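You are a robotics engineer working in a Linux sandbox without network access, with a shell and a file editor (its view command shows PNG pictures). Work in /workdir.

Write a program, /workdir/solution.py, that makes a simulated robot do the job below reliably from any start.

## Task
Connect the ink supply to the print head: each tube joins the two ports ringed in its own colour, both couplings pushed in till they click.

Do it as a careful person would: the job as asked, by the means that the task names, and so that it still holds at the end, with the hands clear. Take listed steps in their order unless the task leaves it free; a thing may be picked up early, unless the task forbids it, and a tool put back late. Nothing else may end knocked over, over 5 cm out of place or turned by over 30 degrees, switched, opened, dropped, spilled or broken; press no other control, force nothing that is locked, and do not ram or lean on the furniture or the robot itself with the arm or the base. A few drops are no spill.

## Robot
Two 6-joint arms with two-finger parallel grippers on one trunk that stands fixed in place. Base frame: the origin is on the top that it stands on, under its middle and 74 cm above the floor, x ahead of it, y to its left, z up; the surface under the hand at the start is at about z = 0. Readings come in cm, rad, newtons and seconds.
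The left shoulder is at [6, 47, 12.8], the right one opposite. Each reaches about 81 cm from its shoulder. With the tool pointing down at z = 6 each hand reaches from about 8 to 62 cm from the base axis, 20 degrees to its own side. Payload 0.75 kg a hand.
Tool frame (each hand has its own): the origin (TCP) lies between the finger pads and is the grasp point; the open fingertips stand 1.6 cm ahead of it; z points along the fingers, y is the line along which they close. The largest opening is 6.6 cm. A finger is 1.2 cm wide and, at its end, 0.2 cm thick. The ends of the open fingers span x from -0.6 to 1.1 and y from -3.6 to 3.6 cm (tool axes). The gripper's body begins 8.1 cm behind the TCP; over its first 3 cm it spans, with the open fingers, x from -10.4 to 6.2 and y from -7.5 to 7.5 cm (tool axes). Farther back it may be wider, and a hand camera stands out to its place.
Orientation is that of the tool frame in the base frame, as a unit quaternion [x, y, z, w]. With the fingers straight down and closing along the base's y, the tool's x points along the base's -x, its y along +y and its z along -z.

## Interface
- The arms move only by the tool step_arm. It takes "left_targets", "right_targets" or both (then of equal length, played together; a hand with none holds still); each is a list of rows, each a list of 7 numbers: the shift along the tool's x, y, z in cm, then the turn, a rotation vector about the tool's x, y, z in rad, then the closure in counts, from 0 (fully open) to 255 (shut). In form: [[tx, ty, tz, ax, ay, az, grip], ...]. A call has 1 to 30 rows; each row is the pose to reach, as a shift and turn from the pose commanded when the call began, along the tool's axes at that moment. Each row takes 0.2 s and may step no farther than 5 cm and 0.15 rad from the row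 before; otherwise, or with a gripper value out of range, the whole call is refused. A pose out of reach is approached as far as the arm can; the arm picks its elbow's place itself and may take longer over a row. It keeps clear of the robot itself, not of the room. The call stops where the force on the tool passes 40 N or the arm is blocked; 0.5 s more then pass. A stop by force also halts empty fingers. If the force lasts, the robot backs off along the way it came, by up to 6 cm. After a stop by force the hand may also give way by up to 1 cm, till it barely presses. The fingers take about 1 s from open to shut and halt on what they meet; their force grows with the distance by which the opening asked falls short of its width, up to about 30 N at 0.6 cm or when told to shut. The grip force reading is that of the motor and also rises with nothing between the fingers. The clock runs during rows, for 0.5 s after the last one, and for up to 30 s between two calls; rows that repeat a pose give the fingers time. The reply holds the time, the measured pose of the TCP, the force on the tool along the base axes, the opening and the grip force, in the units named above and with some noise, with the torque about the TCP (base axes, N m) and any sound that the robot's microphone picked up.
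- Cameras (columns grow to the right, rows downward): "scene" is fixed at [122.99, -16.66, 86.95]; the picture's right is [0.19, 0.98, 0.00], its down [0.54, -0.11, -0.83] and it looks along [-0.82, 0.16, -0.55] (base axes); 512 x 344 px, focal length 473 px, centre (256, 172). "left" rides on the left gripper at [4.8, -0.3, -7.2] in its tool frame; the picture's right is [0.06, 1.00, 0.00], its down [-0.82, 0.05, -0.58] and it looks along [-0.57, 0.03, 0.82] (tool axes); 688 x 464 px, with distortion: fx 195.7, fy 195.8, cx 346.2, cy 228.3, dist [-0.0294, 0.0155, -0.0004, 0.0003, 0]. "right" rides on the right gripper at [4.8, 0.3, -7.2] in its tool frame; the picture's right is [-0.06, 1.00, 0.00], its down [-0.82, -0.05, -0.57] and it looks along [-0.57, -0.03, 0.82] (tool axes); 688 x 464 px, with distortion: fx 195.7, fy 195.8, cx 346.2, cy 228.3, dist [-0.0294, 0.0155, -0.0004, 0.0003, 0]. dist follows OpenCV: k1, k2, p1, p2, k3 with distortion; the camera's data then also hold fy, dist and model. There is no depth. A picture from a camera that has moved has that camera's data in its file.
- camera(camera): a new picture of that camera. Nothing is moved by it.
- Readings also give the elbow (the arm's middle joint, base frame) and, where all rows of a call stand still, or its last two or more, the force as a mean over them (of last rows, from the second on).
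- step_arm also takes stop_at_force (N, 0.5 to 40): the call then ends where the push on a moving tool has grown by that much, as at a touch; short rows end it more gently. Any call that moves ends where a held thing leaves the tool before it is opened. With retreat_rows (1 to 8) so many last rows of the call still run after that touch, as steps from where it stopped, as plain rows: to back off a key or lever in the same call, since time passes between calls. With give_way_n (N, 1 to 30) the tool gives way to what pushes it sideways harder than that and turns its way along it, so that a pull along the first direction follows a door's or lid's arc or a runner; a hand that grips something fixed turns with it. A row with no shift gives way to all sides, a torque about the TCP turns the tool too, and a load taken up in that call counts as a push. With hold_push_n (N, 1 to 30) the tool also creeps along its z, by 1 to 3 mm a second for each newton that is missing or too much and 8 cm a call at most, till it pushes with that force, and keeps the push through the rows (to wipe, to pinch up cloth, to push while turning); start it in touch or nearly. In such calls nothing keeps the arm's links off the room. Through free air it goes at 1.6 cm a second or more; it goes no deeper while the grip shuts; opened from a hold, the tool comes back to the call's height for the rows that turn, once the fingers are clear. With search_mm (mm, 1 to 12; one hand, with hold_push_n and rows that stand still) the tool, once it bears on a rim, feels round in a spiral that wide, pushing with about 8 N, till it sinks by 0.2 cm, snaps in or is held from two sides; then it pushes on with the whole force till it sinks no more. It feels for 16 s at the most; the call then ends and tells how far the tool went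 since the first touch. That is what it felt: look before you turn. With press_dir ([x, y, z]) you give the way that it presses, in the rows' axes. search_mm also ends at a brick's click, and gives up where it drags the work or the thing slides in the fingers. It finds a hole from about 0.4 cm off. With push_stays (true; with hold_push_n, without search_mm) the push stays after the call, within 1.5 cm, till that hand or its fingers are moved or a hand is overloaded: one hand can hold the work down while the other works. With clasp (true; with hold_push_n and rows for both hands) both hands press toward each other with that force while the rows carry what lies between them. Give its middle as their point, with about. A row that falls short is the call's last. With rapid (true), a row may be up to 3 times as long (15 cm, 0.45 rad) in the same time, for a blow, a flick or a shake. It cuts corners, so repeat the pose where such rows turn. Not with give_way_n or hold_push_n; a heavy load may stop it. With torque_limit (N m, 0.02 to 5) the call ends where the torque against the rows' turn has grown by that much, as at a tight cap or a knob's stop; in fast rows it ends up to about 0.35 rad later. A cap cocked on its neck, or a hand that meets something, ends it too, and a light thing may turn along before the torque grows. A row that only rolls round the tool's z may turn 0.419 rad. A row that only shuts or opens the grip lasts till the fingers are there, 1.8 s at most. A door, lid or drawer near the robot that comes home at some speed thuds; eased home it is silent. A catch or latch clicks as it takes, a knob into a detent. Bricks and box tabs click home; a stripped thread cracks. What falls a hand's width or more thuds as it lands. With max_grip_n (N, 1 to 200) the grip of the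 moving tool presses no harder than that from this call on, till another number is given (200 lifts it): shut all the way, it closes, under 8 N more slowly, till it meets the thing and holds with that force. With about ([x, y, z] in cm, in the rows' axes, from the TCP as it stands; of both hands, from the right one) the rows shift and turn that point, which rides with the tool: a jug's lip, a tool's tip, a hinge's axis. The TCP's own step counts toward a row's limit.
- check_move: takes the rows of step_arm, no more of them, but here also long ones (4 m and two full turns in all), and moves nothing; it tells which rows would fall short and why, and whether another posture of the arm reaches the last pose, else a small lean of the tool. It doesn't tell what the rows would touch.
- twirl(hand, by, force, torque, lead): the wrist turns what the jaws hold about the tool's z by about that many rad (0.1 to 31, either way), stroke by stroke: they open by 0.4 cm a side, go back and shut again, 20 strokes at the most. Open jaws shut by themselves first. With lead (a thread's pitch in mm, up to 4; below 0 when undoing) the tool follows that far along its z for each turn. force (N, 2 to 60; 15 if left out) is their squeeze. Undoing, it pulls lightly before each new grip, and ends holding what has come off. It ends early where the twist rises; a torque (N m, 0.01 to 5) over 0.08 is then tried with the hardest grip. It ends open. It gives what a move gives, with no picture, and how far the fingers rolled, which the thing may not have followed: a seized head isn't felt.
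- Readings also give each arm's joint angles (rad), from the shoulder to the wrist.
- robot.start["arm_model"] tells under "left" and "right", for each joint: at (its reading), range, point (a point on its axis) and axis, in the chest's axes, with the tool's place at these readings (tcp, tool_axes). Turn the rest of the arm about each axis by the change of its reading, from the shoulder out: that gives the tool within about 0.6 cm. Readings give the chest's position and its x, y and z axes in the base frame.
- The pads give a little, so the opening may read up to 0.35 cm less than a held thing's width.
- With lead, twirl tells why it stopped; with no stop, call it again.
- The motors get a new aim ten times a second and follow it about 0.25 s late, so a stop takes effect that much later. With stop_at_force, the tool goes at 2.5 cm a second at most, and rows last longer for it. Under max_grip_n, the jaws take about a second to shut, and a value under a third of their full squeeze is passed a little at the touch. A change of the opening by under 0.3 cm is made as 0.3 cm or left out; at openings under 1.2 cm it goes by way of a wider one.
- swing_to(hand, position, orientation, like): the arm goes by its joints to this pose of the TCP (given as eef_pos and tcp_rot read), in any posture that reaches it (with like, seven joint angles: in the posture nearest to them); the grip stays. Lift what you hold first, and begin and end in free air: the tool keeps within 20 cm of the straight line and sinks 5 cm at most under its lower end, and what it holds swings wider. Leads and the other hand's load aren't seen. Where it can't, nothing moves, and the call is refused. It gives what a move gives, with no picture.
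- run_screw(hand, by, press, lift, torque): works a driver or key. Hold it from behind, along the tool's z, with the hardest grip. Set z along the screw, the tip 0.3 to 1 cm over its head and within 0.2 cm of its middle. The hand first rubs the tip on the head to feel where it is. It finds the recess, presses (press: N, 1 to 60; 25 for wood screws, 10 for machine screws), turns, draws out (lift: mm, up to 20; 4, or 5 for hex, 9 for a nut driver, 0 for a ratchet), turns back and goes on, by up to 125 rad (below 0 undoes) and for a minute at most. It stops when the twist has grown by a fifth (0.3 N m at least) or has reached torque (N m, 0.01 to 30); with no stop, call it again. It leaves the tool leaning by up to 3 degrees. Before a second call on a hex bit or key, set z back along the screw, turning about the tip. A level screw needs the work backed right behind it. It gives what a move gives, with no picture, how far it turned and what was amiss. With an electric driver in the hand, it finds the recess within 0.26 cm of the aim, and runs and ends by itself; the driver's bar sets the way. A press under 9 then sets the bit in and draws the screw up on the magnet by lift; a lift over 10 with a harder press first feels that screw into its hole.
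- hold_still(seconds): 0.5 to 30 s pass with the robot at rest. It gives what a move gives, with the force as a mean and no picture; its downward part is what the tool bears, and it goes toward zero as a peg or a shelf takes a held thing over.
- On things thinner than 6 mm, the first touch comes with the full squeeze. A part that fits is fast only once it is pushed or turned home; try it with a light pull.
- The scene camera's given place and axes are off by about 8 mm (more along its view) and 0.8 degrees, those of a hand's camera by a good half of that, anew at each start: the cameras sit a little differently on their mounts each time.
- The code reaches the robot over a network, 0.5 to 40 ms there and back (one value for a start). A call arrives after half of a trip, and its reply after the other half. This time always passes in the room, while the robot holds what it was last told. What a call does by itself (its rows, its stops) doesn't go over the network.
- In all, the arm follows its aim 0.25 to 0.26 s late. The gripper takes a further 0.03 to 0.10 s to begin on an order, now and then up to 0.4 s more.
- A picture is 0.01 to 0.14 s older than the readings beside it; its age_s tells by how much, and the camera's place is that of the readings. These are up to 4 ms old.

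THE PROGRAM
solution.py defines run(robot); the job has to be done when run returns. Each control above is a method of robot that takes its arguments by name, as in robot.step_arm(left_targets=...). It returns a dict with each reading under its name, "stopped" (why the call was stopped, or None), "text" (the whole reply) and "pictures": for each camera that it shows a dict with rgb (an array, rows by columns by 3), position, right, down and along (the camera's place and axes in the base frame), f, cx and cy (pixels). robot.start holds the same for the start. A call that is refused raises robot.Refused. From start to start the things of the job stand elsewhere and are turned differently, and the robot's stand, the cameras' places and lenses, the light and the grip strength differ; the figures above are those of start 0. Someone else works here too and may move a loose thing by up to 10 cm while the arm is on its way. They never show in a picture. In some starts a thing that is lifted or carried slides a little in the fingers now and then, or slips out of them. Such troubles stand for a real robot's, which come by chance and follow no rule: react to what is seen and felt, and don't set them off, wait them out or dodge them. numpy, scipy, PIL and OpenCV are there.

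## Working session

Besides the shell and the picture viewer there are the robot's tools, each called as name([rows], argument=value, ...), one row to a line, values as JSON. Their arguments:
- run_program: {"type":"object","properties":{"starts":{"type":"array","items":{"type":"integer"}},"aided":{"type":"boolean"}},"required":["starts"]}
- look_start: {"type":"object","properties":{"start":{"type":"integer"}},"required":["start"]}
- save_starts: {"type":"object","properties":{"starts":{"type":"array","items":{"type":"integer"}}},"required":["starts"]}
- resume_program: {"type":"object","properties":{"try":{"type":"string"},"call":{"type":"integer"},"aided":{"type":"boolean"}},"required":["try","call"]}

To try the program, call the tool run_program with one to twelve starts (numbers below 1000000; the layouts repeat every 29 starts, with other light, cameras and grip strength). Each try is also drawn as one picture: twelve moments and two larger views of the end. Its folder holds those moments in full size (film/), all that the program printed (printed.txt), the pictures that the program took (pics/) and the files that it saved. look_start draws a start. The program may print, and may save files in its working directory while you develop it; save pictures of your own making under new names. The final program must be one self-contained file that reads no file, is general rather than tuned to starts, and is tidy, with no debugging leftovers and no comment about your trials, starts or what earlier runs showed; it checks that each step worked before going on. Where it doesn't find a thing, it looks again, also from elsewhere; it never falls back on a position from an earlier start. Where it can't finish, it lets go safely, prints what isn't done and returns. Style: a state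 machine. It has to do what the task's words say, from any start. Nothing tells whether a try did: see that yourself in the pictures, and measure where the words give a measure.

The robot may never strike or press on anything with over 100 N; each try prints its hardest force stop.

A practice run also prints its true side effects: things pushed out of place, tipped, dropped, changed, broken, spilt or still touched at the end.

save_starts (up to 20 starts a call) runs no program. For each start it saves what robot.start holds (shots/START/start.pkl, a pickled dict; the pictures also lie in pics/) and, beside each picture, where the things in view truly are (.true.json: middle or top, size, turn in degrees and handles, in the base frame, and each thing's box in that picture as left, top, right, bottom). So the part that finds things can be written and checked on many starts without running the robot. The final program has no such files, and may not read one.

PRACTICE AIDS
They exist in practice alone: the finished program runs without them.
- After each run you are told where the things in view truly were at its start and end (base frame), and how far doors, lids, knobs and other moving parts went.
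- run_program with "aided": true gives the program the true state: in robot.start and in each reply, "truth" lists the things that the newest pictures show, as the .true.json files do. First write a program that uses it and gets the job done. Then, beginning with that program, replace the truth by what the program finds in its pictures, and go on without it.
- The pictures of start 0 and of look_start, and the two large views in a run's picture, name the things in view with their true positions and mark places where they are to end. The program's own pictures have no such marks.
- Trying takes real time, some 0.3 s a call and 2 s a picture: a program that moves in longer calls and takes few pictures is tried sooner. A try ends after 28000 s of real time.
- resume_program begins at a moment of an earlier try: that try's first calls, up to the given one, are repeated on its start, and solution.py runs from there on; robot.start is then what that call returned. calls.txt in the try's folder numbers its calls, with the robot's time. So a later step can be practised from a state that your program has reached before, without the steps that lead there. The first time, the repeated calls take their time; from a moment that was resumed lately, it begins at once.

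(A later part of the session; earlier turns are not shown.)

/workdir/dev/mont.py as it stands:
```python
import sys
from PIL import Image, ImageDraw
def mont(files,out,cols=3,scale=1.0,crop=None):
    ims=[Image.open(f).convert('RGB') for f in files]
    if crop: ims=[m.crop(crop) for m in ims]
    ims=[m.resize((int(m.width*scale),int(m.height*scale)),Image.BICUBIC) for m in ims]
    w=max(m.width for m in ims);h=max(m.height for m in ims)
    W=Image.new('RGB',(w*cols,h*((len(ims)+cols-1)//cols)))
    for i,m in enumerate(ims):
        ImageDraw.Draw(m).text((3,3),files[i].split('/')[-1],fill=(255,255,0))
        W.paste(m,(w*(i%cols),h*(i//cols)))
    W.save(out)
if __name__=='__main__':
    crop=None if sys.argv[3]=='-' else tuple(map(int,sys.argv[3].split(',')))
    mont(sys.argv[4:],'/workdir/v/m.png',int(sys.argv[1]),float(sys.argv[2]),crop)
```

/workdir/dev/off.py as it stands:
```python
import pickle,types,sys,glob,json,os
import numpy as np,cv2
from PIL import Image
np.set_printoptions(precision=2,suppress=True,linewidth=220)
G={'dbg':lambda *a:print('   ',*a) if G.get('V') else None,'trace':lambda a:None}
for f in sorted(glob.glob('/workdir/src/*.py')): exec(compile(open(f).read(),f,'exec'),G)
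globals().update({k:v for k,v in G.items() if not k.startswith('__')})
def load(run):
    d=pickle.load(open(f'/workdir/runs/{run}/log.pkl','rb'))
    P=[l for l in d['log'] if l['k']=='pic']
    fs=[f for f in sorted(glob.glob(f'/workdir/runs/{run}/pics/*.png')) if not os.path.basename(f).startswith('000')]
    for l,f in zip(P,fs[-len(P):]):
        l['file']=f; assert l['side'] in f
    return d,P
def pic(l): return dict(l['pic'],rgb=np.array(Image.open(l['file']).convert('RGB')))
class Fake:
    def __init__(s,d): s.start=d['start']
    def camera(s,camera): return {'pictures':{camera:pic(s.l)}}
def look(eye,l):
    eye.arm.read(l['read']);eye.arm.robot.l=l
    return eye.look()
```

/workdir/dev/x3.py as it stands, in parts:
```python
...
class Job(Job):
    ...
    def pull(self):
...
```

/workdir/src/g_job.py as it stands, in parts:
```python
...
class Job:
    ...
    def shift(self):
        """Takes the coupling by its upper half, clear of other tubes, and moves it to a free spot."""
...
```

```bash
cd /workdir; cat > dev/odd.sh <<'EOF'
#!/bin/bash
# only the lines that are not a clean pick-and-click or a clean shift
python3 /workdir/dev/notes.py $1 $2 $3 | sed 's/ pull[0-9.]*//; s/>pick/P/' | grep -vE '^\[[0-9 ]+\] [LR]-[a-z]+( -?[0-9]+,-?[0-9]+,h[0-9]+)?( P( c0\.0[0-9])? took\([-0-9.,]*\) sight( z[0-9.]+ t[0-9]+)? \| 1[234]:[0-9.]+\* OK|( P c[0-9.]+)? >shift( c[0-9.]+)?( \[[-0-9 ]+\] (True)?)? to [-0-9,h/.]+ took\([-0-9.]*,1\.2[0-9]\))?$'
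EOF
chmod +x dev/odd.sh; dev/odd.sh 019_start1002,019_start1008,019_start1009,019_start1010,019_start1012,019_start1015,019_start1020,019_start1024; ls runs/019_start1002/film | tail -3
```

```text
===== 019_start1002
[177 235] L-pink 26,30,h89 P c0.42 >shift c0.42 to 43,32,h46/1.4 >tug at 26,26,h90 c0.36 to 42,29,h49/1.4 took(0.50,0.34)
[375 499] R-white 29,-25,h272 P took(-0.21,1.26) sight z3.8 t91 | 6:0.12 o0.13 6:0.13 o0.14 14:0.82* OK
[514 674] R-black 37,-29,h256 P took(-0.03,1.25) sight z3.9 t90 | 6:0.15 o0.18 12:0.86* OK
[575 750] L-yellow 38,27,h90 P took(-0.10,1.26) sight z3.9 t89 | 12:0.90* OK >check_ports {check {}} >check_ports {check {}} >check_ports >finish
===== 019_start1008
[164 223] R-white 32,-26,h290 P c0.55 >shift c0.55 to 27,-27,h-87/0.2 >tug at 30,-14,h261 c0.16 to 36,-12,h-74/0.5 took(-0.04,0.27)
[231 309] R-blue 30,-27,h282 P took(-0.11,1.24) sight | 6:-0.00 o0.25 12:0.96* OK
[262 350] L-blue 26,22,h99 P took(0.01,1.27) sight | 6:0.09 o0.28 12:0.95* OK
[352 462] R-black 37,-28,h246 P took(-0.11,1.27) sight z4.0 t90 | 6:0.12 o0.20 12:0.82* OK
[493 636] R-yellow 44,-28,h267 P took(-0.03,1.24) sight z4.0 t90 | 6:0.03 o0.25 12:1.01* OK
[524 676] L-yellow 44,25,h87 P took(-0.07,1.27) sight z4.0 t89 | 12:1.03* OK >check_ports {check {}} >check_ports {check {}} >check_ports >finish
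===== 019_start1009
[279 363] L-pink 32,26,h82 P took(-0.16,1.24) sight z3.9 t90 | 6:-0.02 o0.24 14:0.96* OK
[429 549] R-black 42,-30,h270 P took(-0.09,1.24) sight z4.0 t91 | 6:-0.06 o0.13 6:0.13 o0.16 12:0.85* OK
[491 627] L-yellow 43,27,h79 P took(-0.20,1.24) sight z3.9 t89 | 12:0.96* OK >check_ports {check {}} >check_ports {check {}} >check_ports >finish
===== 019_start1010
[101 141] L-blue 17,15,h96 >shift >tug at 18,9,h99 to 29,30,h77/2.2 took(-0.18,0.00)
[114 158] L-blue 17,15,h95 >shift >tug
[118 164] L-blue 17,15,h93 >shift >tug
[122 170] L-blue 17,15,h95 >shift >tug
[126 176] L-blue 17,15,h93 >shift >tug
[130 182] L-blue 17,15,h93 >shift >tug
[134 189] L-blue 17,15,h92 >shift >tug at 20,-6,h108 to 33,7,h74/2.1 took(-0.22,0.32)
[197 274] R-blue 33,-24,h275 P took(0.01,1.25) sight | 6:0.14 o0.29 12:0.98* OK
[419 561] L-black 32,27,h93 P took(-0.04,1.25) sight z3.8 t90 | 6:0.14 o0.15 6:0.15 o0.16 12:0.85* OK
[452 605] R-black 36,-27,h255 P took(-0.09,1.25) sight z3.9 t90 | 6:0.10 o0.12 6:0.13 o0.14 12:0.82* OK
[484 647] R-yellow 43,-13,h276 P took(0.34,1.25) sight z4.5 t90 | 6:0.29 8:0.33 10:0.41 12:0.87 14:1.35 13:1.41 13:1.32 14:1.37 17:1.38-1.12 >back_out sight z4.3 t28 | 6:0.52 8:0.56 10:0.56 12:0.56 14:0.58 13:0.61 13:0.52 14:0.57 17:0.58 >back_out sight z3.9 t26 | 6:0.19 8:0.19 10:0.18 >back_out sight z4.3 t13 >lay_back to 42,-26,h-88/0.5
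[552 729] R-yellow 43,-24,h269 P took(-0.08,1.25) sight z4.0 t90 | 6:-0.01 o0.24 12:0.99* OK
[583 772] L-yellow 39,28,h81 P took(-0.08,1.25) sight z3.9 t90 | 12:0.92* OK >check_ports {check {}} >check_ports {check {}} >check_ports >finish
===== 019_start1012
[250 323] R-white 25,-29,h258 P took(-0.21,1.25) sight z3.8 t91 | 6:0.10 o0.24 12:0.92* OK
[281 362] R-black 34,-32,h263 P took(-0.18,1.25) sight z4.2 t90 | 6:0.04 o0.10 6:0.11 o0.14 12:1.21* OK
[436 558] R-yellow 42,-18,h273 P took(0.30,1.25) sight z4.3 t91 | 6:0.14 o0.16 14:0.85* OK
[469 600] L-yellow 40,27,h84 P took(-0.22,1.25) sight z3.9 t90 | 12:0.94* OK >check_ports {check {}} >check_ports {check {}} >check_ports >finish
===== 019_start1015
[139 189] L-blue 18,19,h151 >shift >tug at 22,17,h144 to 24,23,h124/1.4 took(-0.08,0.26)
[265 346] L-white 26,31,h96 P took(-0.09,1.25) sight z4.1 t90 | 6:0.03 o0.16 12:0.86* OK
[296 385] L-pink 37,25,h72 P c0.03 took(-0.12,1.25) sight z4.1 t88 | 6:0.14 o0.26 6:0.32 8:0.41 10:0.44 12:0.46 14:0.48 13:0.63 13:0.69 14:1.00 17:0.96!-2.38 >back_out sight z4.1 t74 | 6:-0.15 o-0.15 6:-0.15 o-0.16 6:-0.13 | 6:0.12 o0.15 6:0.16 8:0.20 10:0.20 >back_out sight z4.2 t83 | 6:0.17 8:0.18 10:0.18 >back_out sight z4.6 t71 >lay_back to 29,25,h102/0.3
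[400 516] R-pink 33,-25,h296 P took(0.21,1.25) sight z4.0 t91 | 6:0.22 8:0.27 10:0.49 12:0.53 14:0.50 13:0.79 13:0.86 14:1.18 17:1.49! >back_out >lost
[437 563] R-pink 21,-25,h248 >shift >tug at 30,-10,h234 c0.21 to 33,-15,h-111/0.2 took(0.40,0.22) DROPPED
[452 581] R-pink 18,-26,h243 >shift >tug at 29,-14,h198 c0.09 to 32,-19,h-132/0.6 took(-0.02,0.26)
[468 602] R-pink 17,-20,h237 >tug at 29,-17,h162 c0.08 to 32,-11,h145/0.8 took(-0.02,0.26)
[484 622] R-pink 20,-15,h209 P took(-0.19,1.25) sight z4.3 t81 | 6:0.30 8:0.31 10:0.31 12:0.34 >back_out sight z4.1 t83 | 12:0.97* OK
[539 683] R-green 27,-28,h286 P took(-0.20,1.25) sight | 6:0.22 8:0.23 10:0.23 >back_out sight | 14:0.87* OK
[580 735] L-green 35,22,h84 P took(-0.08,1.25) sight z4.1 t89 | 6:0.09 o0.16 12:0.84* OK
[641 812] R-yellow 41,-17,h281 P took(0.20,1.25) sight z4.4 t89 | 6:-0.08 o-0.01 6:-0.05 o0.15 6:0.15 8:0.21 10:0.22 >back_out sight z4.2 t81 | 12:0.89* OK
[685 865] R-black 39,-33,h279 P took(-0.16,1.25) sight z4.4 t90 | 6:0.11 o0.15 12:0.79* OK
[717 907] L-black 37,16,h58 P took(-0.22,1.25) sight z4.0 t87 | 6:0.14 o0.16 14:0.82* OK >check_ports {check {}} >check_ports {check {}} >check_ports >finish
===== 019_start1020
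[81 111] R-blue 28,-19,h270 P took(-0.21,1.25) sight | 6:0.04 o0.25 12:0.94* OK
[216 283] R-green 33,-27,h266 P c0.11 >shift c0.16 to 30,-27,h-105/0.1 took(-0.11,1.37)
[233 307] R-green 30,-27,h254 P c0.11 >shift >tug at 31,-20,h261 c0.12 to 38,-20,h-77/0.3 took(-0.02,0.27)
[325 428] L-black 40,25,h81 P took(-0.23,1.25) sight z3.9 t88 | 6:0.15 o0.17 12:0.86* OK
[356 472] R-black 33,-29,h260 P took(-0.25,1.25) sight z4.1 t90 | 6:0.12 o0.22 12:0.93* OK
[494 651] R-yellow 43,-17,h280 P took(-0.05,1.25) sight z4.1 t90 | 6:0.05 o0.25 12:0.99* OK >check_ports {check {}} >check_ports {check {}} >check_ports >finish
===== 019_start1024
[386 499] R-yellow 43,-16,h276 P took(0.58,1.25) sight z5.0 t89 | 6:0.12 o0.17 6:0.14 o0.15 6:0.17 8:0.17 10:0.18 >back_out sight z4.7 t89 | 6:0.22 8:0.21 10:0.23 >back_out sight z4.4 t96 | 6:-0.01 o-0.01 6:-0.00 o0.01 6:-0.01 | 6:-0.01 o0.01 6:0.02 o0.00 6:0.00 | 6:0.04 o0.25 6:0.25 8:0.27 10:0.29 12:0.29 >back_out sight z4.4 t80 >lay_back to 35,-19,h-109/1.3
[494 632] R-black 39,-32,h270 P took(-0.19,1.25) sight z3.9 t90 | 6:0.08 o0.16 12:0.83* OK
[542 694] L-black 38,15,h53 P took(-0.41,1.25) sight z4.2 t83 | 6:0.16 8:0.19 10:0.21 >back_out sight z4.1 t84 | 6:0.12 o0.15 12:0.78* OK >check_ports {check {}} >check_ports {check {}} >check_ports >finish
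09_611s.png
10_681s.png
11_793s.png
```

```bash
cd /workdir && ls runs/019_start1002/pics | tail -4; python3 dev/mont.py 2 1.0 - $(ls runs/019_start1002/pics/*_left.png | tail -1) $(ls runs/019_start1002/pics/*_right.png | tail -1) $(ls runs/019_start1015/pics/*_left.png | tail -1) $(ls runs/019_start1015/pics/*_right.png | tail -1); grep -h " seat " runs/019_*/notes.txt | awk '{c=$4; for(i=5;i<=8;i++){if(!(c i in mn)||$i<mn[c i])mn[c i]=$i; if($i>mx[c i])mx[c i]=$i}; n[c]++} END{for(c in n){printf "%s n=%d", c,n[c]; for(i=5;i<=8;i++)printf "  %.2f..%.2f",mn[c i],mx[c i]; print ""}}'; python3 - <<'EOF'
import sys; sys.path.insert(0,'/workdir/dev')
from off import *
d,P=load('019_start1002')
last=None
for l in P:
    k=[t['centre'] for t in (l['truth'] or []) if t['name'] in('pink coupling','pink ink tube')]
    k=sorted(k,key=lambda c:c[1])
    if k!=last and l['n']>190 and len(k)==3: print(l['n'],l['read']['time'],k)
    last=k if len(k)==3 else last
EOF
```

```text
659_left.json
659_left.png
662_right.json
662_right.png
yellow n=16  0.40..1.00  0.73..1.00  0.00..0.00  0.00..0.00
white n=16  0.69..1.00  0.51..1.00  0.45..0.84  0.00..0.00
pink n=17  0.83..1.00  0.28..1.00  0.00..0.00  0.00..0.07
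black n=16  0.65..1.00  0.42..0.99  0.00..0.00  0.00..0.20
green n=16  1.00..1.00  0.86..1.00  0.00..0.00  0.00..0.00
blue n=16  0.94..1.00  0.78..1.00  0.00..0.00  0.00..0.00
199 266.9 [[27.4, -15.7, 0.7], [33.4, 9.6, 0.6], [45.7, 32.3, 0.7]]
208 279.6 [[27.4, -15.7, 0.7], [33.4, 9.6, 0.6], [45.7, 32.4, 0.7]]
212 287.2 [[23.7, -29.3, 0.7], [28.8, -6.5, 1.2], [19.8, 5.7, 3.6]]
230 308.5 [[23.5, -29.5, 0.7], [27.8, -6.4, 1.3], [17.2, 5.5, 4.0]]
245 329.7 [[28.1, -27.6, 0.7], [30.3, -5.1, 1.3], [17.2, 5.5, 4.0]]
258 348.0 [[19.7, -18.9, 4.1], [31.0, -6.0, 2.0], [17.2, 5.5, 4.0]]
273 363.7 [[17.2, -18.8, 4.0], [29.8, -6.3, 1.9], [17.2, 5.5, 4.0]]
290 392.4 [[17.5, -18.8, 4.0], [28.3, -10.7, 1.6], [17.5, 5.5, 4.0]]
303 411.2 [[17.5, -18.8, 4.0], [28.3, -10.7, 1.7], [17.5, 5.5, 4.0]]
319 429.5 [[17.5, -18.8, 4.0], [28.3, -10.7, 1.6], [17.5, 5.5, 4.0]]
332 447.2 [[17.5, -18.8, 4.0], [28.3, -10.8, 1.6], [17.5, 5.5, 4.0]]
360 481.4 [[17.5, -18.8, 4.0], [28.3, -10.7, 1.8], [17.5, 5.5, 4.0]]
386 512.9 [[17.5, -18.8, 4.0], [28.3, -10.8, 1.8], [17.5, 5.5, 4.0]]
390 519.5 [[17.5, -18.7, 4.1], [27.2, -4.7, 2.4], [17.5, 5.5, 4.0]]
411 544.8 [[17.5, -18.7, 4.0], [26.3, -4.5, 2.3], [17.5, 5.5, 4.0]]
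441 585.3 [[17.5, -18.7, 4.0], [26.3, -4.5, 2.2], [17.5, 5.5, 4.0]]
560 732.1 [[17.5, -18.7, 4.0], [26.3, -4.5, 2.3], [17.5, 5.5, 4.0]]
577 751.9 [[17.5, -18.7, 4.0], [26.4, -4.6, 2.4], [17.5, 5.5, 4.0]]
606 786.8 [[17.5, -18.7, 4.0], [26.4, -4.5, 2.4], [17.5, 5.5, 4.0]]
```

View /workdir/v/m.png

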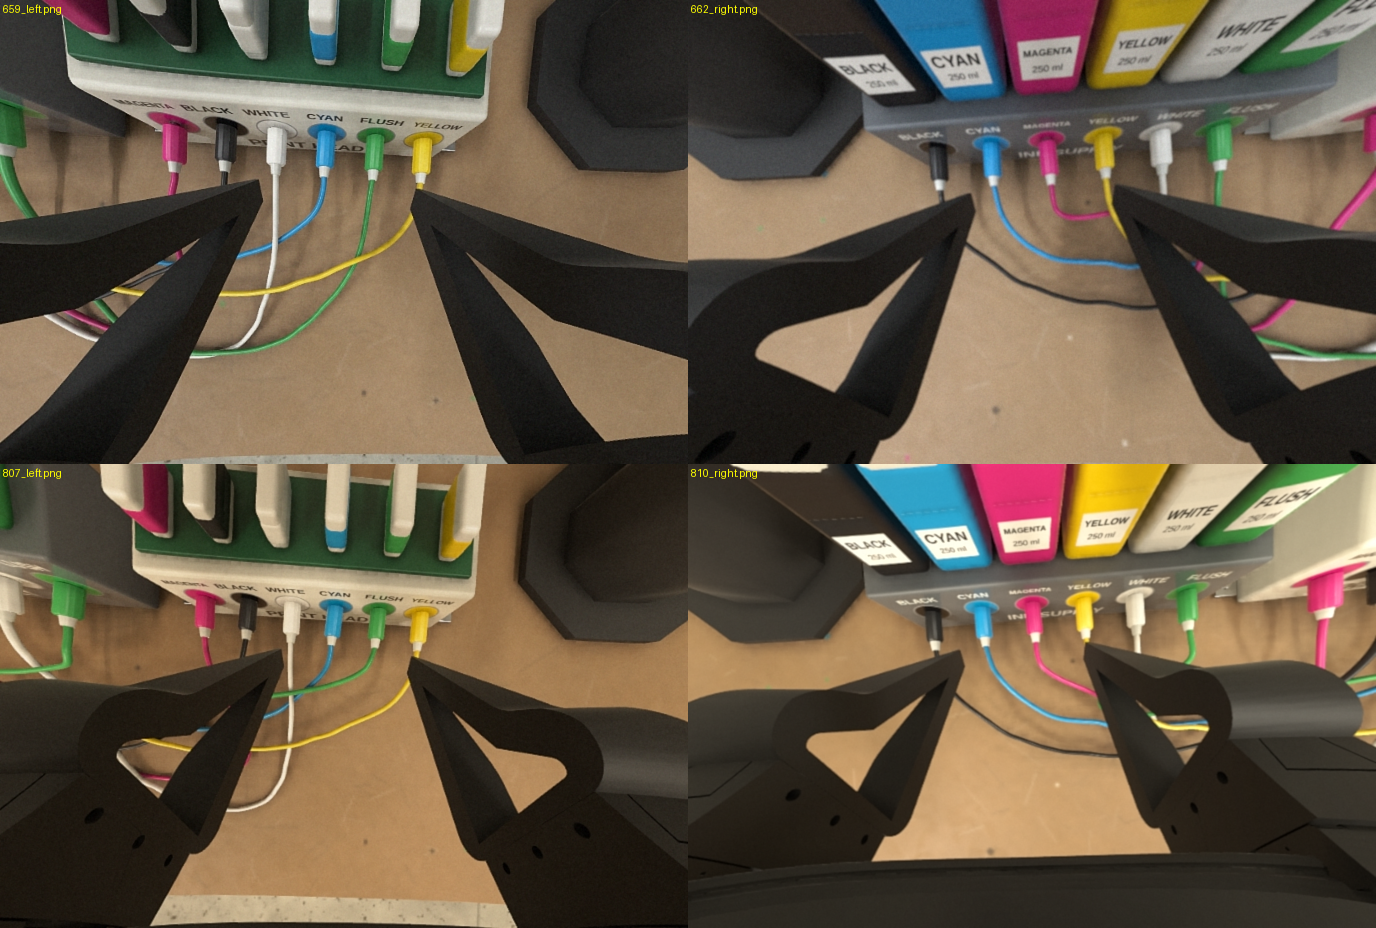

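```bash
cd /workdir; wc -l src/*.py; cat src/a_head.py src/b_arm.py
```

```text
  115 src/a_head.py
  154 src/b_arm.py
   99 src/c_cam.py
  239 src/d_row.py
  173 src/e_map.py
  111 src/f_room.py
  653 src/g_job.py
 1544 total
"""Connect the ink supply to the print head: six tubes, twelve push-fit couplings.

Each arm serves the row of ports on its own side.  It first calibrates itself on the
coloured rings, then finds, picks up, aims and pushes home one coupling at a time.
Lengths are in cm, angles in rad, forces in N, all in the base frame.
"""
import collections
import itertools

import cv2
import numpy as np
from scipy import ndimage

SIDES = {'left': 1, 'right': -1}
COLOURS = ('blue', 'pink', 'yellow', 'green', 'white', 'black')
UP = np.array([0.0, 0.0, 1.0])

# Sizes of the parts.  Places along a coupling count from the middle of its body.
PORT_HEIGHT = 4.0
RING_RADIUS = 1.445
BODY_RADIUS = 0.7
BODY_HALF = 1.25
COLLAR_END = -2.05
STEM_END = 2.2
TUBE_RADIUS = 0.2
TUBE_LENGTH = 48.5
LATCHED_DEPTH = 0.92

# The hand leans by this much toward the stem, so its camera looks straight down on it.
LEAN = np.radians(35)
OPEN = 6.6


# ---------------------------------------------------------------- geometry

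def rotation(vector):
    return cv2.Rodrigues(np.asarray(vector, float))[0]


def rotation_vector(matrix):
    skew = np.array([matrix[2, 1] - matrix[1, 2], matrix[0, 2] - matrix[2, 0],
                     matrix[1, 0] - matrix[0, 1]]) / 2
    sine = np.linalg.norm(skew)
    return skew * np.arctan2(sine, (np.trace(matrix) - 1) / 2) / max(sine, 1e-12)


def quaternion_matrix(quaternion):
    vector = np.array(quaternion[:3], float)
    sine = max(np.linalg.norm(vector), 1e-12)
    return rotation(vector / sine * 2 * np.arctan2(sine, quaternion[3]))


def squared_up(matrix):
    u, _, vt = np.linalg.svd(matrix)
    return u @ vt


def level(heading):
    return np.array([np.cos(heading), np.sin(heading), 0.0])


def wrapped(angle):
    return (angle + np.pi) % (2 * np.pi) - np.pi


def hand_axes(heading, lean=LEAN, roll=0.0):
    """Tool axes with x toward the heading, the fingers leaning that way, rolled about it."""
    ahead = level(heading)
    x = ahead * np.cos(lean) + UP * np.sin(lean)
    z = ahead * np.sin(lean) - UP * np.cos(lean)
    return rotation(ahead * roll) @ np.column_stack([x, np.cross(z, x), z])


class Chain:
    """Kinematics of one arm."""

    def __init__(self, model, chest):
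        self.joints = [i for i, axis in enumerate(model['axis']) if any(axis)]
        self.rest = np.array(model['at'])[self.joints]
        self.points = np.array(model['point'])[self.joints] + chest
        axes = np.array(model['axis'])[self.joints]
        self.axes = axes / np.linalg.norm(axes, axis=1, keepdims=True)
        self.limits = np.array(model['range'])[self.joints]
        self.tcp = np.array(model['tcp']) + chest
        self.tool = squared_up(np.array(model['tool_axes']).T)

    def links(self, q):
        """The tool's place and axes, and each joint's point and axis."""
        turn, shift, points, axes = np.eye(3), np.zeros(3), [], []
        for point, axis, angle in zip(self.points, self.axes, q - self.rest):
            points.append(turn @ point + shift)
            axes.append(turn @ axis)
            turn = turn @ rotation(axis * angle)
            shift = points[-1] - turn @ point
        return turn @ self.tcp + shift, turn @ self.tool, np.array(points), np.array(axes)

    def pose(self, q):
        return self.links(q)[:2]

    def jacobian(self, q, point):
        points, axes = self.links(q)[2:]
        return np.vstack([np.cross(axes, point - points).T, axes.T])

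    def solve(self, place, tool, seed):
        """Joint angles near the seed that reach the pose, or None."""
        q = np.array(seed, float)
        for _ in range(25):
            at, turn, points, axes = self.links(q)
            error = np.r_[place - at, rotation_vector(tool @ turn.T)]
            if np.abs(error).max() < 1e-4:
                return q
            jacobian = np.vstack([np.cross(axes, at - points).T, axes.T])
            step = np.linalg.lstsq(jacobian, error, rcond=None)[0]
            q += step * min(1.0, 0.4 / np.abs(step).max())
        return None


# ---------------------------------------------------------------- one arm

class Arm:
    """An arm with soft, sticking joints whose readings are off by constant angles.

    q holds the joint readings, q + offset the true angles and aim the commanded ones.
    A joint that moves trails its aim by sag + direction * slack; both are learnt.
    """

    STIFFNESS = np.array([50.0, 190.0, 160.0, 70.0, 55.0, 12.0])

    def __init__(self, robot, side):
        self.robot, self.side, self.sign = robot, side, SIDES[side]
        self.chain = Chain(robot.start['arm_model'][side], robot.start['chest position'])
        self.offset = np.zeros(6)
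        self.floor = 0.0
        self.grip = 0
        self.trail = np.array([[0, -4, 2, 0, 0, 0], [2.5, 12, 8.5, 4.5, 5.5, 3.5]]).T * 1e-3
        self.trail_cov = np.array([np.diag([4e-3, 0.3 * s]) ** 2 for s in self.trail[:, 1]])
        self.read(robot.start)
        self.aim = self.q.copy()

    def read(self, reply):
        self.reply = reply
        angles = np.array(self.reading('joint angles'))[self.chain.joints]
        solved = self.chain.solve(np.array(self.reading('eef_pos')),
                                  quaternion_matrix(self.reading('tcp_rot')), angles)
        self.q = angles if solved is None else solved

    def reading(self, name):
        return self.reply[f'{self.side}_{name}']

    def pose(self):
        return self.chain.pose(self.q + self.offset)

    def posture(self, place, tool, seed=None):
        """Joint readings, within the limits, at which the tool truly has this pose."""
        if seed is None:
            seed = self.chain.rest.copy()
            wrist = place - 20 * tool[:, 2] - self.chain.points[0]
            rest_wrist = self.chain.points[4] - self.chain.points[0]
            seed[0] -= wrapped(np.arctan2(wrist[1], wrist[0])
                               - np.arctan2(rest_wrist[1], rest_wrist[0]))
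            turn = self.chain.pose(seed)[1].T @ tool
            seed[5] += np.arctan2(turn[1, 0] - turn[0, 1], turn[0, 0] + turn[1, 1])
        q = self.chain.solve(np.asarray(place, float), tool, seed + self.offset)
        if q is None:
            return None
        q = q - self.offset
        q[5] = wrapped(q[5])
        margin = np.array([0.05, 0.05, 0.2, 0.05, 0.03, 0.05])
        low, high = self.chain.limits.T
        return q if np.all((q > low + margin) & (q < high - margin)) and q[4] > 0.15 else None

    def send(self, aims, **options):
        """Plays the aims as rows; returns why the arm was stopped, if it was."""
        rows = []
        for aim in aims:
            before = rows[-1] if rows else self.aim
            (p0, r0), (p1, r1) = self.chain.pose(before), self.chain.pose(aim)
            count = int(max(np.linalg.norm(p1 - p0) / 4.4, np.abs(aim - before).max() / 0.2,
                            np.linalg.norm(rotation_vector(r0.T @ r1)) / 0.135)) + 1
            rows += [before + (aim - before) * (k + 1) / count for k in range(count)]
        for first in range(0, len(rows), 30):
            place, tool = self.chain.pose(self.aim)
            batch = rows[first:first + 30]
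            targets = [[*map(float, tool.T @ (p - place)), *map(float, rotation_vector(tool.T @ r)),
                        self.grip] for p, r in map(self.chain.pose, batch)]
            self.read(self.robot.step_arm(**{f'{self.side}_targets': targets}, **options))
            reset = self.reply['stopped'] or 'now the measured one' in self.reply['text']
            self.aim = self.q.copy() if reset else batch[-1]
            trace(self)  #dbg
            if self.reply['stopped']:
                return self.reply['stopped']
        return None

    def lead(self, start, goal, otherwise):
        """By how much each aim has to lead for its joint to get from start to goal."""
        way = goal - start
        moving = self.trail[:, 0] + np.sign(way) * self.trail[:, 1]
        return np.where(np.abs(way) > 1.2e-3, moving, otherwise)

    def learn(self, moved, last_way):
        for j in range(6):
            self.trail_cov[j, 0, 0] += (3e-4 + 4e-3 * np.abs(moved).max()) ** 2
            if abs(moved[j]) > 2.5e-3 and abs(last_way[j]) > 2.5e-3:
                row = np.array([1.0, np.sign(last_way[j])])
                spread = self.trail_cov[j] @ row
                gain = spread / (row @ spread + 1.5e-3 ** 2)
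                surprise = self.aim[j] - self.q[j] - row @ self.trail[j]
                self.trail[j] += gain * np.clip(surprise, -0.01, 0.01)
                self.trail_cov[j] -= np.outer(gain, spread)

    def follow(self, postures, free=True, **options):
        """Goes through the postures and comes to rest in the last one, in spite of friction."""
        start, goal = self.q.copy(), postures[-1]
        before = postures[-2] if len(postures) > 1 else start
        lead = self.lead(before, goal, self.aim - start if len(postures) == 1 else self.trail[:, 0])
        ease = goal + (before - goal) * min(0.25, 0.015 / max(np.abs(goal - before).max(), 1e-9))
        aims = [q + self.trail[:, 0] for q in postures[:-2]] + [before + lead, ease + lead, goal + lead]
        stopped = self.send(aims, **options)
        if free and not stopped:
            self.learn(self.q - start, goal - before)
        return stopped

    def route(self, poses):
        """Postures that take the TCP on straight lines through the poses, or None."""
        postures = [self.q]
        for place, tool in poses:
            start = postures[-1]
            goal = self.posture(place, tool)
            if goal is None:
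                return None
            origin, turn = self.chain.pose(start + self.offset)
            count = int(max(np.linalg.norm(place - origin) / 4.0, np.abs(goal - start).max() / 0.11,
                            np.linalg.norm(rotation_vector(turn.T @ tool)) / 0.11)) + 1
            for k in range(1, count):
                between = start + (goal - start) * k / count
                q = self.posture(origin + (place - origin) * k / count,
                                 self.chain.pose(between + self.offset)[1], between)
                if q is not None:
                    postures.append(q)
            postures.append(goal)
        return postures[1:]

    def go(self, *poses, **options):
        """Moves through the poses (place, tool axes); tells whether it got to the end."""
        postures = self.route([(np.asarray(p, float), r) for p, r in poses])
        return postures is not None and not self.follow(postures, **options)

    def want_opening(self, opening):
        """The fingers go to this opening along with the next move."""
        self.grip = float(np.interp(opening, [0, 2.24, 3.8, OPEN], [255, 170, 110, 0]))

    def set_opening(self, opening):
        self.want_opening(opening)
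        self.send([self.aim])

    def ease_off(self):
        """The aim at which the arm stays where it is without pressing."""
        return self.q + self.trail[:, 0]

    def pressing(self, q, point, force, heading=None):
        """The aim at which the arm, standing at q, bears on the point with this force.

        It also overcomes the joints' friction along the heading, or else along the force.
        """
        heading = force if heading is None else heading
        jacobian = self.chain.jacobian(q + self.offset, point)
        way = np.linalg.solve(jacobian, np.r_[heading / np.linalg.norm(heading), 0, 0, 0])
        return (q + self.trail[:, 0] + self.trail[:, 1] * np.clip(way / 0.004, -1, 1)
                + jacobian[:3].T @ force / 100 / self.STIFFNESS)
```

```bash
cd /workdir; sed -n 1,420p src/g_job.py
```

```text
# ---------------------------------------------------------------- the job

class Job:
    """The state machine.  Each state is a method that returns the next one."""

    VISITS, LOOKS_PER_VISIT = 3, 7
    AROUND = patch((-2.7, 2.4), (0.15, 2.0), 0.3)
    BEHIND = patch((-7.0, -3.0), (0.15, 0.5), 0.3)

    def __init__(self, robot):
        self.arms = {side: Arm(robot, side) for side in SIDES}
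        self.eyes = {side: Eye(arm) for side, arm in self.arms.items()}
        self.room = Room(self.arms.values())
        self.side, self.colour = 'right', None
        self.plans, self.lying = [], {}
        self.to_clear, self.order, self.clearing = [], [], False
        self.visits, self.looks = collections.Counter(), 0
        self.pose = self.grasp = self.port = self.held = self.held_axis = None
        self.port_error = {side: np.zeros(3) for side in SIDES}
        self.unchecked, self.checks = set(), 0
        self.aims, self.aside, self.pitch, self.jams = [], np.zeros(2), 0.0, 0

    def run(self):
        state = self.calibrate
        while state:
            dbg('STATE', state.__name__, self.side, self.colour)  #dbg
            state = state()

    # ------------------------------------------------------------ the arm at work

    @property
    def arm(self):
        return self.arms[self.side]

    @property
    def eye(self):
        return self.eyes[self.side]

    @property
    def row(self):
        return self.room.rows[self.side]

    @property
    def end(self):
        return self.side, self.colour

    def travel(self, place, tool, height=11.0):
        """Moves up, over and down to the pose by a way that is clear; tells whether it got there."""
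        arm, place = self.arm, np.asarray(place, float)
        here, turn = arm.pose()
        opening = max(arm.reading('opening'), OPEN * (arm.grip == 0))
        face = max([row.middle[0] for row in self.room.rows.values()], default=0)
        best = None
        for out, top in ((0, height), (9, height), (14, height), (9, 7), (19, height + 5), (0, 0)):
            ways = [(np.maximum(p, [face + out, -np.inf, top]), r) for p, r in ((here, turn), (place, tool))]
            poses = [way for way, end in zip(ways, (here, place)) if np.linalg.norm(way[0] - end) > 0.8]
            postures = arm.route(poses + [(place, tool)])
            if postures is None:
                continue
            gaps = [self.room.clearance(arm, q, opening) for q in [arm.q] + postures]
            spare = min(gaps) - min(1.5, gaps[0], gaps[-1]) + 0.1
            if best is None or spare > best[0]:
                best = spare, min(gaps), postures
            if spare >= 0:
                break
        if best is None or (best[0] < 0 and best[1] < 0.4):
            dbg('NO WAY', place, best and best[:2])  #dbg
            return False
        return not arm.follow(best[2])

    def park(self):
        self.arm.want_opening(OPEN)
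        foot = self.arm.chain.points[0]
        return self.travel([foot[0] + 24, foot[1] - 3 * self.arm.sign, 22], hand_axes(np.pi, 0.35))

    def take_turn(self, side):
        if side != self.side:
            self.park()
            self.side, self.plans = side, []

    # ------------------------------------------------------------ looking

    def look_down(self):
        plan = Plan(self.eye.look(), self.eye.fingers, self.room)
        self.plans.insert(0, plan)
        return plan

    def survey(self, across=24.0):
        """Looks at the near and the far half of the table; notes and gives the couplings there."""
        self.arm.want_opening(OPEN)
        plans = []
        for out, lean in ((18, 0.44), (24, 0.0)):
            place = [self.row.middle[0] + out, across * self.arm.sign, 19]
            if self.travel(place, hand_axes(np.pi, lean)):
                plans.append(self.look_down())
        seen = {(self.side, colour): self.loose_end(plans, colour) for colour in COLOURS}
        seen = {end: pose for end, pose in seen.items() if pose is not None and end not in self.room.home}
        self.lying.update(seen)
        return seen

    def other_port(self, colour):
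        """The port that holds the other end of this tube, if that is home."""
        other = 'left' if self.side == 'right' else 'right'
        return self.room.rows[other].port(colour) if (other, colour) in self.room.home else None

    def loose_end(self, plans, colour):
        """The pose of the coupling of this colour that this arm is to take, if it is in view."""
        port, found = self.other_port(colour), []
        for plan in plans:
            for likeness, pose in plan.couplings(colour):
                if port is None:
                    mine = self.arm.sign * pose[1] > -2
                else:
                    pixel = plan.view.pixels(port + BODY_HALF * self.row.out)
                    mine = np.linalg.norm(plan.view.on_plane(pixel, UP * BODY_RADIUS, UP)[:2] - pose[:2]) > 4
                if mine:
                    found.append((likeness + 0.01 * self.arm.sign * pose[1], pose))
        return max(found, key=lambda item: item[0], default=(0, None))[1]

    def clutter(self, zone, poses):
        """The share of the zone about each pose that other tubes cover; unseen places count some."""
        points = laid(zone, poses)
        amount = np.full(points.shape[:-1], 0.2)
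        for plan in reversed(self.plans):
            others, seen = plan.clutter(self.colour, points)
            amount[seen] = others[seen]
        return amount.mean(-1)

    def hover(self, sighted):
        """Hovers over the grasp and sets it by the poses sighted from there; False if that fails."""
        for _ in range(3):
            if not self.travel(*self.grasp.above(Grasp.HOVER)):
                return False
            poses = sighted(self.look_down())
            if not len(poses):
                return False
            change = poses[0] - self.grasp.pose
            dbg('close', poses[0], change, self.plans[0].crowding(self.colour, poses[0]))  #dbg
            self.grasp = self.grasp.moved(poses[0])
            if self.grasp.clearance(self.arm, self.room) < 0.4:
                return False
            if np.linalg.norm(change[:2]) < 2 and abs(wrapped(change[2])) < 0.35:
                return True
        return False

    def near_couplings(self, plan):
        poses = [pose for _, pose in plan.couplings(self.colour)
                 if np.linalg.norm(pose[:2] - self.grasp.pose[:2]) < 11]
        if poses:
            self.pose = self.lying[self.end] = poses[0]
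        return poses

    def near_stretches(self, plan):
        poses = plan.stretches(self.colour)
        poses[:, 2] = self.grasp.pose[2] + wrapped(2 * (poses[:, 2] - self.grasp.pose[2])) / 2
        return poses[np.argsort(np.linalg.norm(poses[:, :2] - self.grasp.pose[:2], axis=1))]

    # ------------------------------------------------------------ planning

    def workable(self, pose, margin):
        """Whether the coupling can be taken there in the way that suits the ports."""
        return Grasp(pose).clearance(self.arm, self.room) > margin

    def outward(self, poses):
        """How far out on this arm's side of the two boxes the poses lie."""
        return self.arm.sign * (poses[..., 1] - np.mean([row.middle[1] for row in self.room.rows.values()]))

    def in_the_way(self, pose):
        """Whether tubes that are connected before this one may come to lie on the coupling."""
        return self.colour != self.order[0] and self.outward(pose) < 19 and pose[0] - self.row.middle[0] < 24

    def upright_grasp(self, pose, kind):
        """The most upright grasp that can take the thing at this pose, or None."""
        styles = sorted(itertools.product((0, 15, -15, 30), (0, 8, -8, 16, -16, 24, -24), (False, True)),
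                        key=lambda s: 0.7 * abs(s[0]) + abs(s[1]) + 3 * s[2])
        for lean, roll, flipped in styles:
            grasp = Grasp(pose, kind, np.radians(lean), np.radians(roll), flipped)
            if grasp.clearance(self.arm, self.room) > 0.8:
                return grasp
        return None

    def free_spot(self, grasp, least_move, best_outward=26.0):
        """The grasp moved to a clear place where the tube lets its end lie well, or None."""
        pose = grasp.pose
        anchor = pose[:2] - 16 * level(pose[2])[:2]
        out, across = np.meshgrid(np.arange(8, 27.5, 0.4), np.arange(6, 40, 1.0))
        spots = np.column_stack([self.row.middle[0] + out.ravel(), self.arm.sign * across.ravel()])
        spans, moves = (np.linalg.norm(spots - point, axis=1) for point in (anchor, pose[:2]))
        poses = np.column_stack([spots, np.arctan2(*(spots - anchor).T[::-1])])
        fit = (moves >= least_move) & (moves < 24) & ~self.room.under_tubes(poses, self.side)
        port = self.other_port(self.colour)
        if port is not None:
            exit_ = (port + 5 * self.row.out)[:2]
            reach = max(TUBE_LENGTH - 6 + best_outward - 26, np.linalg.norm(pose[:2] - exit_))
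            fit &= np.linalg.norm(spots - exit_, axis=1) < reach
        poses, spans, moves = poses[fit], spans[fit], moves[fit]
        if not len(poses):
            return None
        costs = (30 * self.clutter(self.AROUND, poses) + 5 * self.clutter(self.BEHIND, poses)
                 + 0.04 * moves + 0.1 * np.abs(self.outward(poses) - best_outward)
                 + 0.2 * (14 - spans).clip(0) + 1.5 * (np.abs(wrapped(poses[:, 2] - pose[2])) - 0.7).clip(0))
        for i in np.argsort(costs)[:400]:
            if self.workable(poses[i], 2.0) and grasp.moved(poses[i]).clearance(self.arm, self.room) > 1:
                dbg('spot', poses[i], costs[i])  #dbg
                return grasp.moved(poses[i])
        return None

    # ------------------------------------------------------------ taking and putting

    def touch_down(self, grasp):
        """Lowers the fingertips till they touch; gives how far above the table they stopped."""
        arm = self.arm
        arm.go(grasp.above(2.0), grasp.above(arm.floor + 0.55))
        postures = [arm.posture(*grasp.above(arm.floor + height)) for height in np.arange(0.4, -0.85, -0.15)]
        if all(q is not None for q in postures):
            lead = arm.lead(postures[0], postures[-1], arm.aim - arm.q)
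            arm.send([q + lead for q in postures], stop_at_force=6)
        height = (arm.pose()[0] - grasp.place)[2]
        dbg('touch', arm.pose()[0] - grasp.place, arm.reply['stopped'] and arm.reply['stopped'][:70], arm.reading('contact_force'))  #dbg
        return height

    def take(self, grasp):
        """Comes down and shuts the fingers; gives the width of what they hold."""
        arm = self.arm
        arm.want_opening(grasp.opening)
        if grasp.kind == 'shallow':
            arm.go(grasp.above(2.0), grasp.above(arm.floor + 0.4))
            arm.go(grasp.above(arm.floor))
        else:
            height = self.touch_down(grasp)
        if grasp.kind == 'tube':
            # The lower of two slanted fingers has to stay on the table while they shut.
            arm.go(grasp.above(height - 0.15 - grasp.opening / 2 * abs(grasp.tool[2, 1])), free=False)
        arm.want_opening(0)
        arm.send([arm.ease_off() if grasp.kind == 'deep' else arm.aim] * 3)
        arm.set_opening(0)
        dbg('took', (arm.pose()[0] - grasp.place)[2] - arm.floor, arm.reading('opening'), arm.reading('grip_force'), arm.pose()[0] - grasp.place)  #dbg
        return arm.reading('opening')

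    def move_aside(self, spot, least_width):
        """Takes what lies under the hand and lays it on the spot."""
        if self.take(self.grasp) > least_width:
            self.arm.go(self.grasp.above(3.0))
            self.put_down(spot)
        else:
            self.let_go(self.grasp.up)

    def holding(self):
        return 0.95 < self.arm.reading('opening') < 1.6

    def let_go(self, up=UP):
        self.arm.set_opening(2.4)
        place, tool = self.arm.pose()
        self.arm.go((place + 5 * up, tool))

    def put_down(self, spot):
        if self.travel(*spot.above(2.5), height=5) and self.arm.reading('opening') > 0.05:
            self.arm.go(spot.above(self.arm.floor + 0.2))
        dbg('put', self.arm.reading('opening'))  #dbg
        self.let_go(spot.up)
        self.lying[self.end] = spot.pose

    # ------------------------------------------------------------ at the port

    def aimed(self, depth, aside=(0, 0), pitch=0.0, yaw=0.0):
        """The tool's pose with the stem's tip so deep in the port, and so far aside of it."""
        lean = np.arctan2(self.held_axis[2], self.held_axis[0])
        tool = hand_axes(self.row.place[2] + np.pi + yaw, lean + self.pitch + pitch)
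        tip = self.port + self.row.axes @ [-depth, *aside]
        return tip - tool @ (self.held + STEM_END * self.held_axis), tool

    def off_port(self):
        """The tip's depth in the port and its distance aside of it (along the row, up)."""
        place, tool = self.arm.pose()
        out, *aside = (place + tool @ (self.held + STEM_END * self.held_axis) - self.port) @ self.row.axes
        return -out, np.array(aside)

    def sight_port(self):
        """Takes the port's place and the coupling's seat in the fingers from a new picture."""
        view = self.eye.look()
        sighting = sight_row(view, self.row, 0.15)
        if sighting:
            seen, port = sighting[0], self.row.port(self.colour)
            error = view.place + view.axes @ seen.axes.T @ (port - seen.place) - port
            self.port = port + error * [0.5, 1.0, 0.5] + self.port_error[self.side]
        place, tool = self.arm.pose()
        slide = front_edge(view, place + tool @ self.held, tool @ self.held_axis)
        if slide is not None:
            self.held = self.held + slide * self.held_axis
        dbg('sight', sighting and error, slide, *self.off_port(), self.arm.reading('opening'), truth_of(self.colour, self.port))  #dbg

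    def shove(self, force, rocks=((0, 0),) * 2):
        """Presses along the port's axis, rocking about the tip by these degrees (pitch, yaw).

        Tells whether it clicked.
        """
        arm = self.arm
        depth, aside = self.off_port()
        postures = [arm.posture(*self.aimed(depth, aside, *np.radians(rock))) for rock in rocks]
        aims = [arm.pressing(q, self.port, -force * self.row.out) for q in postures if q is not None]
        if not aims:
            return False
        arm.send([(arm.aim + aims[0]) / 2] + aims)
        dbg('shove', force, *self.off_port(), np.degrees(rotation_vector(arm.pose()[1] @ self.aimed(0)[1].T)), arm.reading('contact_force'), 'SNAP' * ('snap' in arm.reply['text']), (arm.reply['stopped'] or '')[:60], truth_now(self))  #dbg
        return 'snap' in arm.reply['text']

    def feel_round(self, radius):
        """Slides the lightly pressed tip round a small circle, for it to drop into the hole."""
        arm, depth = self.arm, self.off_port()[0]
        angles = self.arm.sign * np.pi / 2 + np.arange(9) * np.pi / 4
        asides = [self.aside, *(self.aside + radius * np.column_stack([np.sin(angles), np.cos(angles)]))]
        aims = []
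        for before, aside in zip(asides, asides[1:]):
            q = arm.posture(*self.aimed(depth, aside))
            if q is not None:
                aims.append(arm.pressing(q, self.port, -4.5 * self.row.out,
                                         self.row.axes @ [0, *(aside - before)]))
        arm.send(aims)
        dbg('round', radius, *self.off_port(), truth_now(self))  #dbg

    def relax(self):
        self.arm.send([(self.arm.aim + self.arm.ease_off()) / 2, self.arm.ease_off()])

    # ------------------------------------------------------------ states

    def calibrate(self):
        """Each arm finds its row of ports and learns its own errors from the rings and the table."""
        self.take_turn('right' if self.room.rows else 'left')
        arm, eye, views = self.arm, self.eye, []
        for x, y, z in ((33, 16, 17), (30, 12, 14), (30, 21, 14), (38, 16, 22), (35, 8, 16)):
            self.travel([x, y * arm.sign, z], hand_axes(np.pi))
            views.append(eye.look())
            eye.row = find_row(views[-1], arm.sign)
            if eye.row and eye.note(views[-1], 1.0):
                break
        else:
            print(f'No ports were found on the {self.side}.')
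            return self.finish
        eye.fit()
        self.room.rows[self.side] = row = eye.row
        for out, along, z, turn in ((13, 3, 11, -0.7), (10, 8, 9, -0.2), (13, 4, 7, -1.0),
                                    (8, -8, 8, 0), (13, -6, 7, 0.9), (6.5, 6, 7, 0), (18, 6, 19, 0)):
            place = row.middle + row.axes @ [out, along * arm.sign, z - PORT_HEIGHT]
            if self.travel(place, hand_axes(np.pi + turn * arm.sign), height=0):
                views.append(eye.look())
                if eye.note(views[-1], 1.0):
                    eye.fit()
        eye.find_fingers(views)
        eye.fit()
        dbg('calib', len(eye.sightings), np.degrees(arm.offset), eye.mount[:3], row.place, eye.misfit.std())  #dbg
        if len(eye.sightings) < 4:
            print(f'The {self.side} arm saw too little of its ports.')
            return self.finish
        return self.feel_table

    def feel_table(self):
        """Notes where the couplings lie, and at what reading the fingertips meet the table."""
        arm, heights = self.arm, []
        self.survey()
        for out in (12, 22):
            wish = np.array([self.row.middle[0] + out, 20 * arm.sign, arm.sign * np.pi / 2])
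            poses = wish + np.array(list(itertools.product(np.arange(-3, 3.1, 0.5), range(-12, 21), [0])))
            costs = (self.clutter(patch((-1.2, 1.2), (0.3, 1.5), 0.3), poses)
                     + 0.001 * np.linalg.norm(poses - wish, axis=1))
            grasp = Grasp(poses[costs.argmin()], 'tube', 0.0)
            arm.want_opening(grasp.opening)
            if self.travel(*grasp.above(3), height=5):
                heights.append(self.touch_down(grasp))
                arm.go(grasp.above(5))
        arm.floor = min(np.mean(heights), min(heights) + 0.1) if heights else 0.0
        return self.calibrate if len(self.room.rows) < len(SIDES) else self.make_order

    def make_order(self):
        """The tube nearest to the boxes goes first; before that, ill-placed ends are moved."""
        def out(end):
            pose = self.lying.get(end)
            return 15 if pose is None else pose[0] - self.room.rows[end[0]].middle[0]

        self.order = sorted(COLOURS, key=lambda colour: sum(out((side, colour)) for side in SIDES))
        middle = np.mean([row.middle[1] for row in self.room.rows.values()])
        self.to_clear = sorted((end for end in itertools.product(SIDES, COLOURS) if end not in self.lying
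                                or out(end) < 9 or abs(self.lying[end][1] - middle) < 19),
                               key=lambda end: (end[0] != self.side, -out(end)))
        dbg('order', self.to_clear, self.order, self.lying)  #dbg
        return self.choose

    def choose(self):
        self.clearing = bool(self.to_clear)
        if self.clearing:
            side, self.colour = self.to_clear.pop(0)
        else:
            ends = [(side, colour) for colour in self.order
                    for side in sorted(SIDES, key=lambda side: side != self.side)
                    if (side, colour) not in self.room.home and self.visits[side, colour] < self.VISITS]
            if not ends:
                return self.check_ports
            side, self.colour = min(ends, key=lambda end: self.visits[end])
            self.visits[side, self.colour] += 1
        self.take_turn(side)
        self.looks = 0
        return self.find

    def find(self):
        """Looks for the coupling and decides how to get at it."""
        self.looks += 1
        if self.looks > self.LOOKS_PER_VISIT:
            return self.choose
        self.plans = []
        for across in (24, 8, 36):
            self.pose = self.survey(across).get(self.end)
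            if self.pose is not None:
                break
        else:
            return self.tug
        dbg('found', self.pose)  #dbg
        if self.room.under_tubes(self.pose + [2, 1.5 * self.arm.sign, 0], self.side) and self.looks < 5:
            return self.tug
        if not self.workable(self.pose, 1.0):
```

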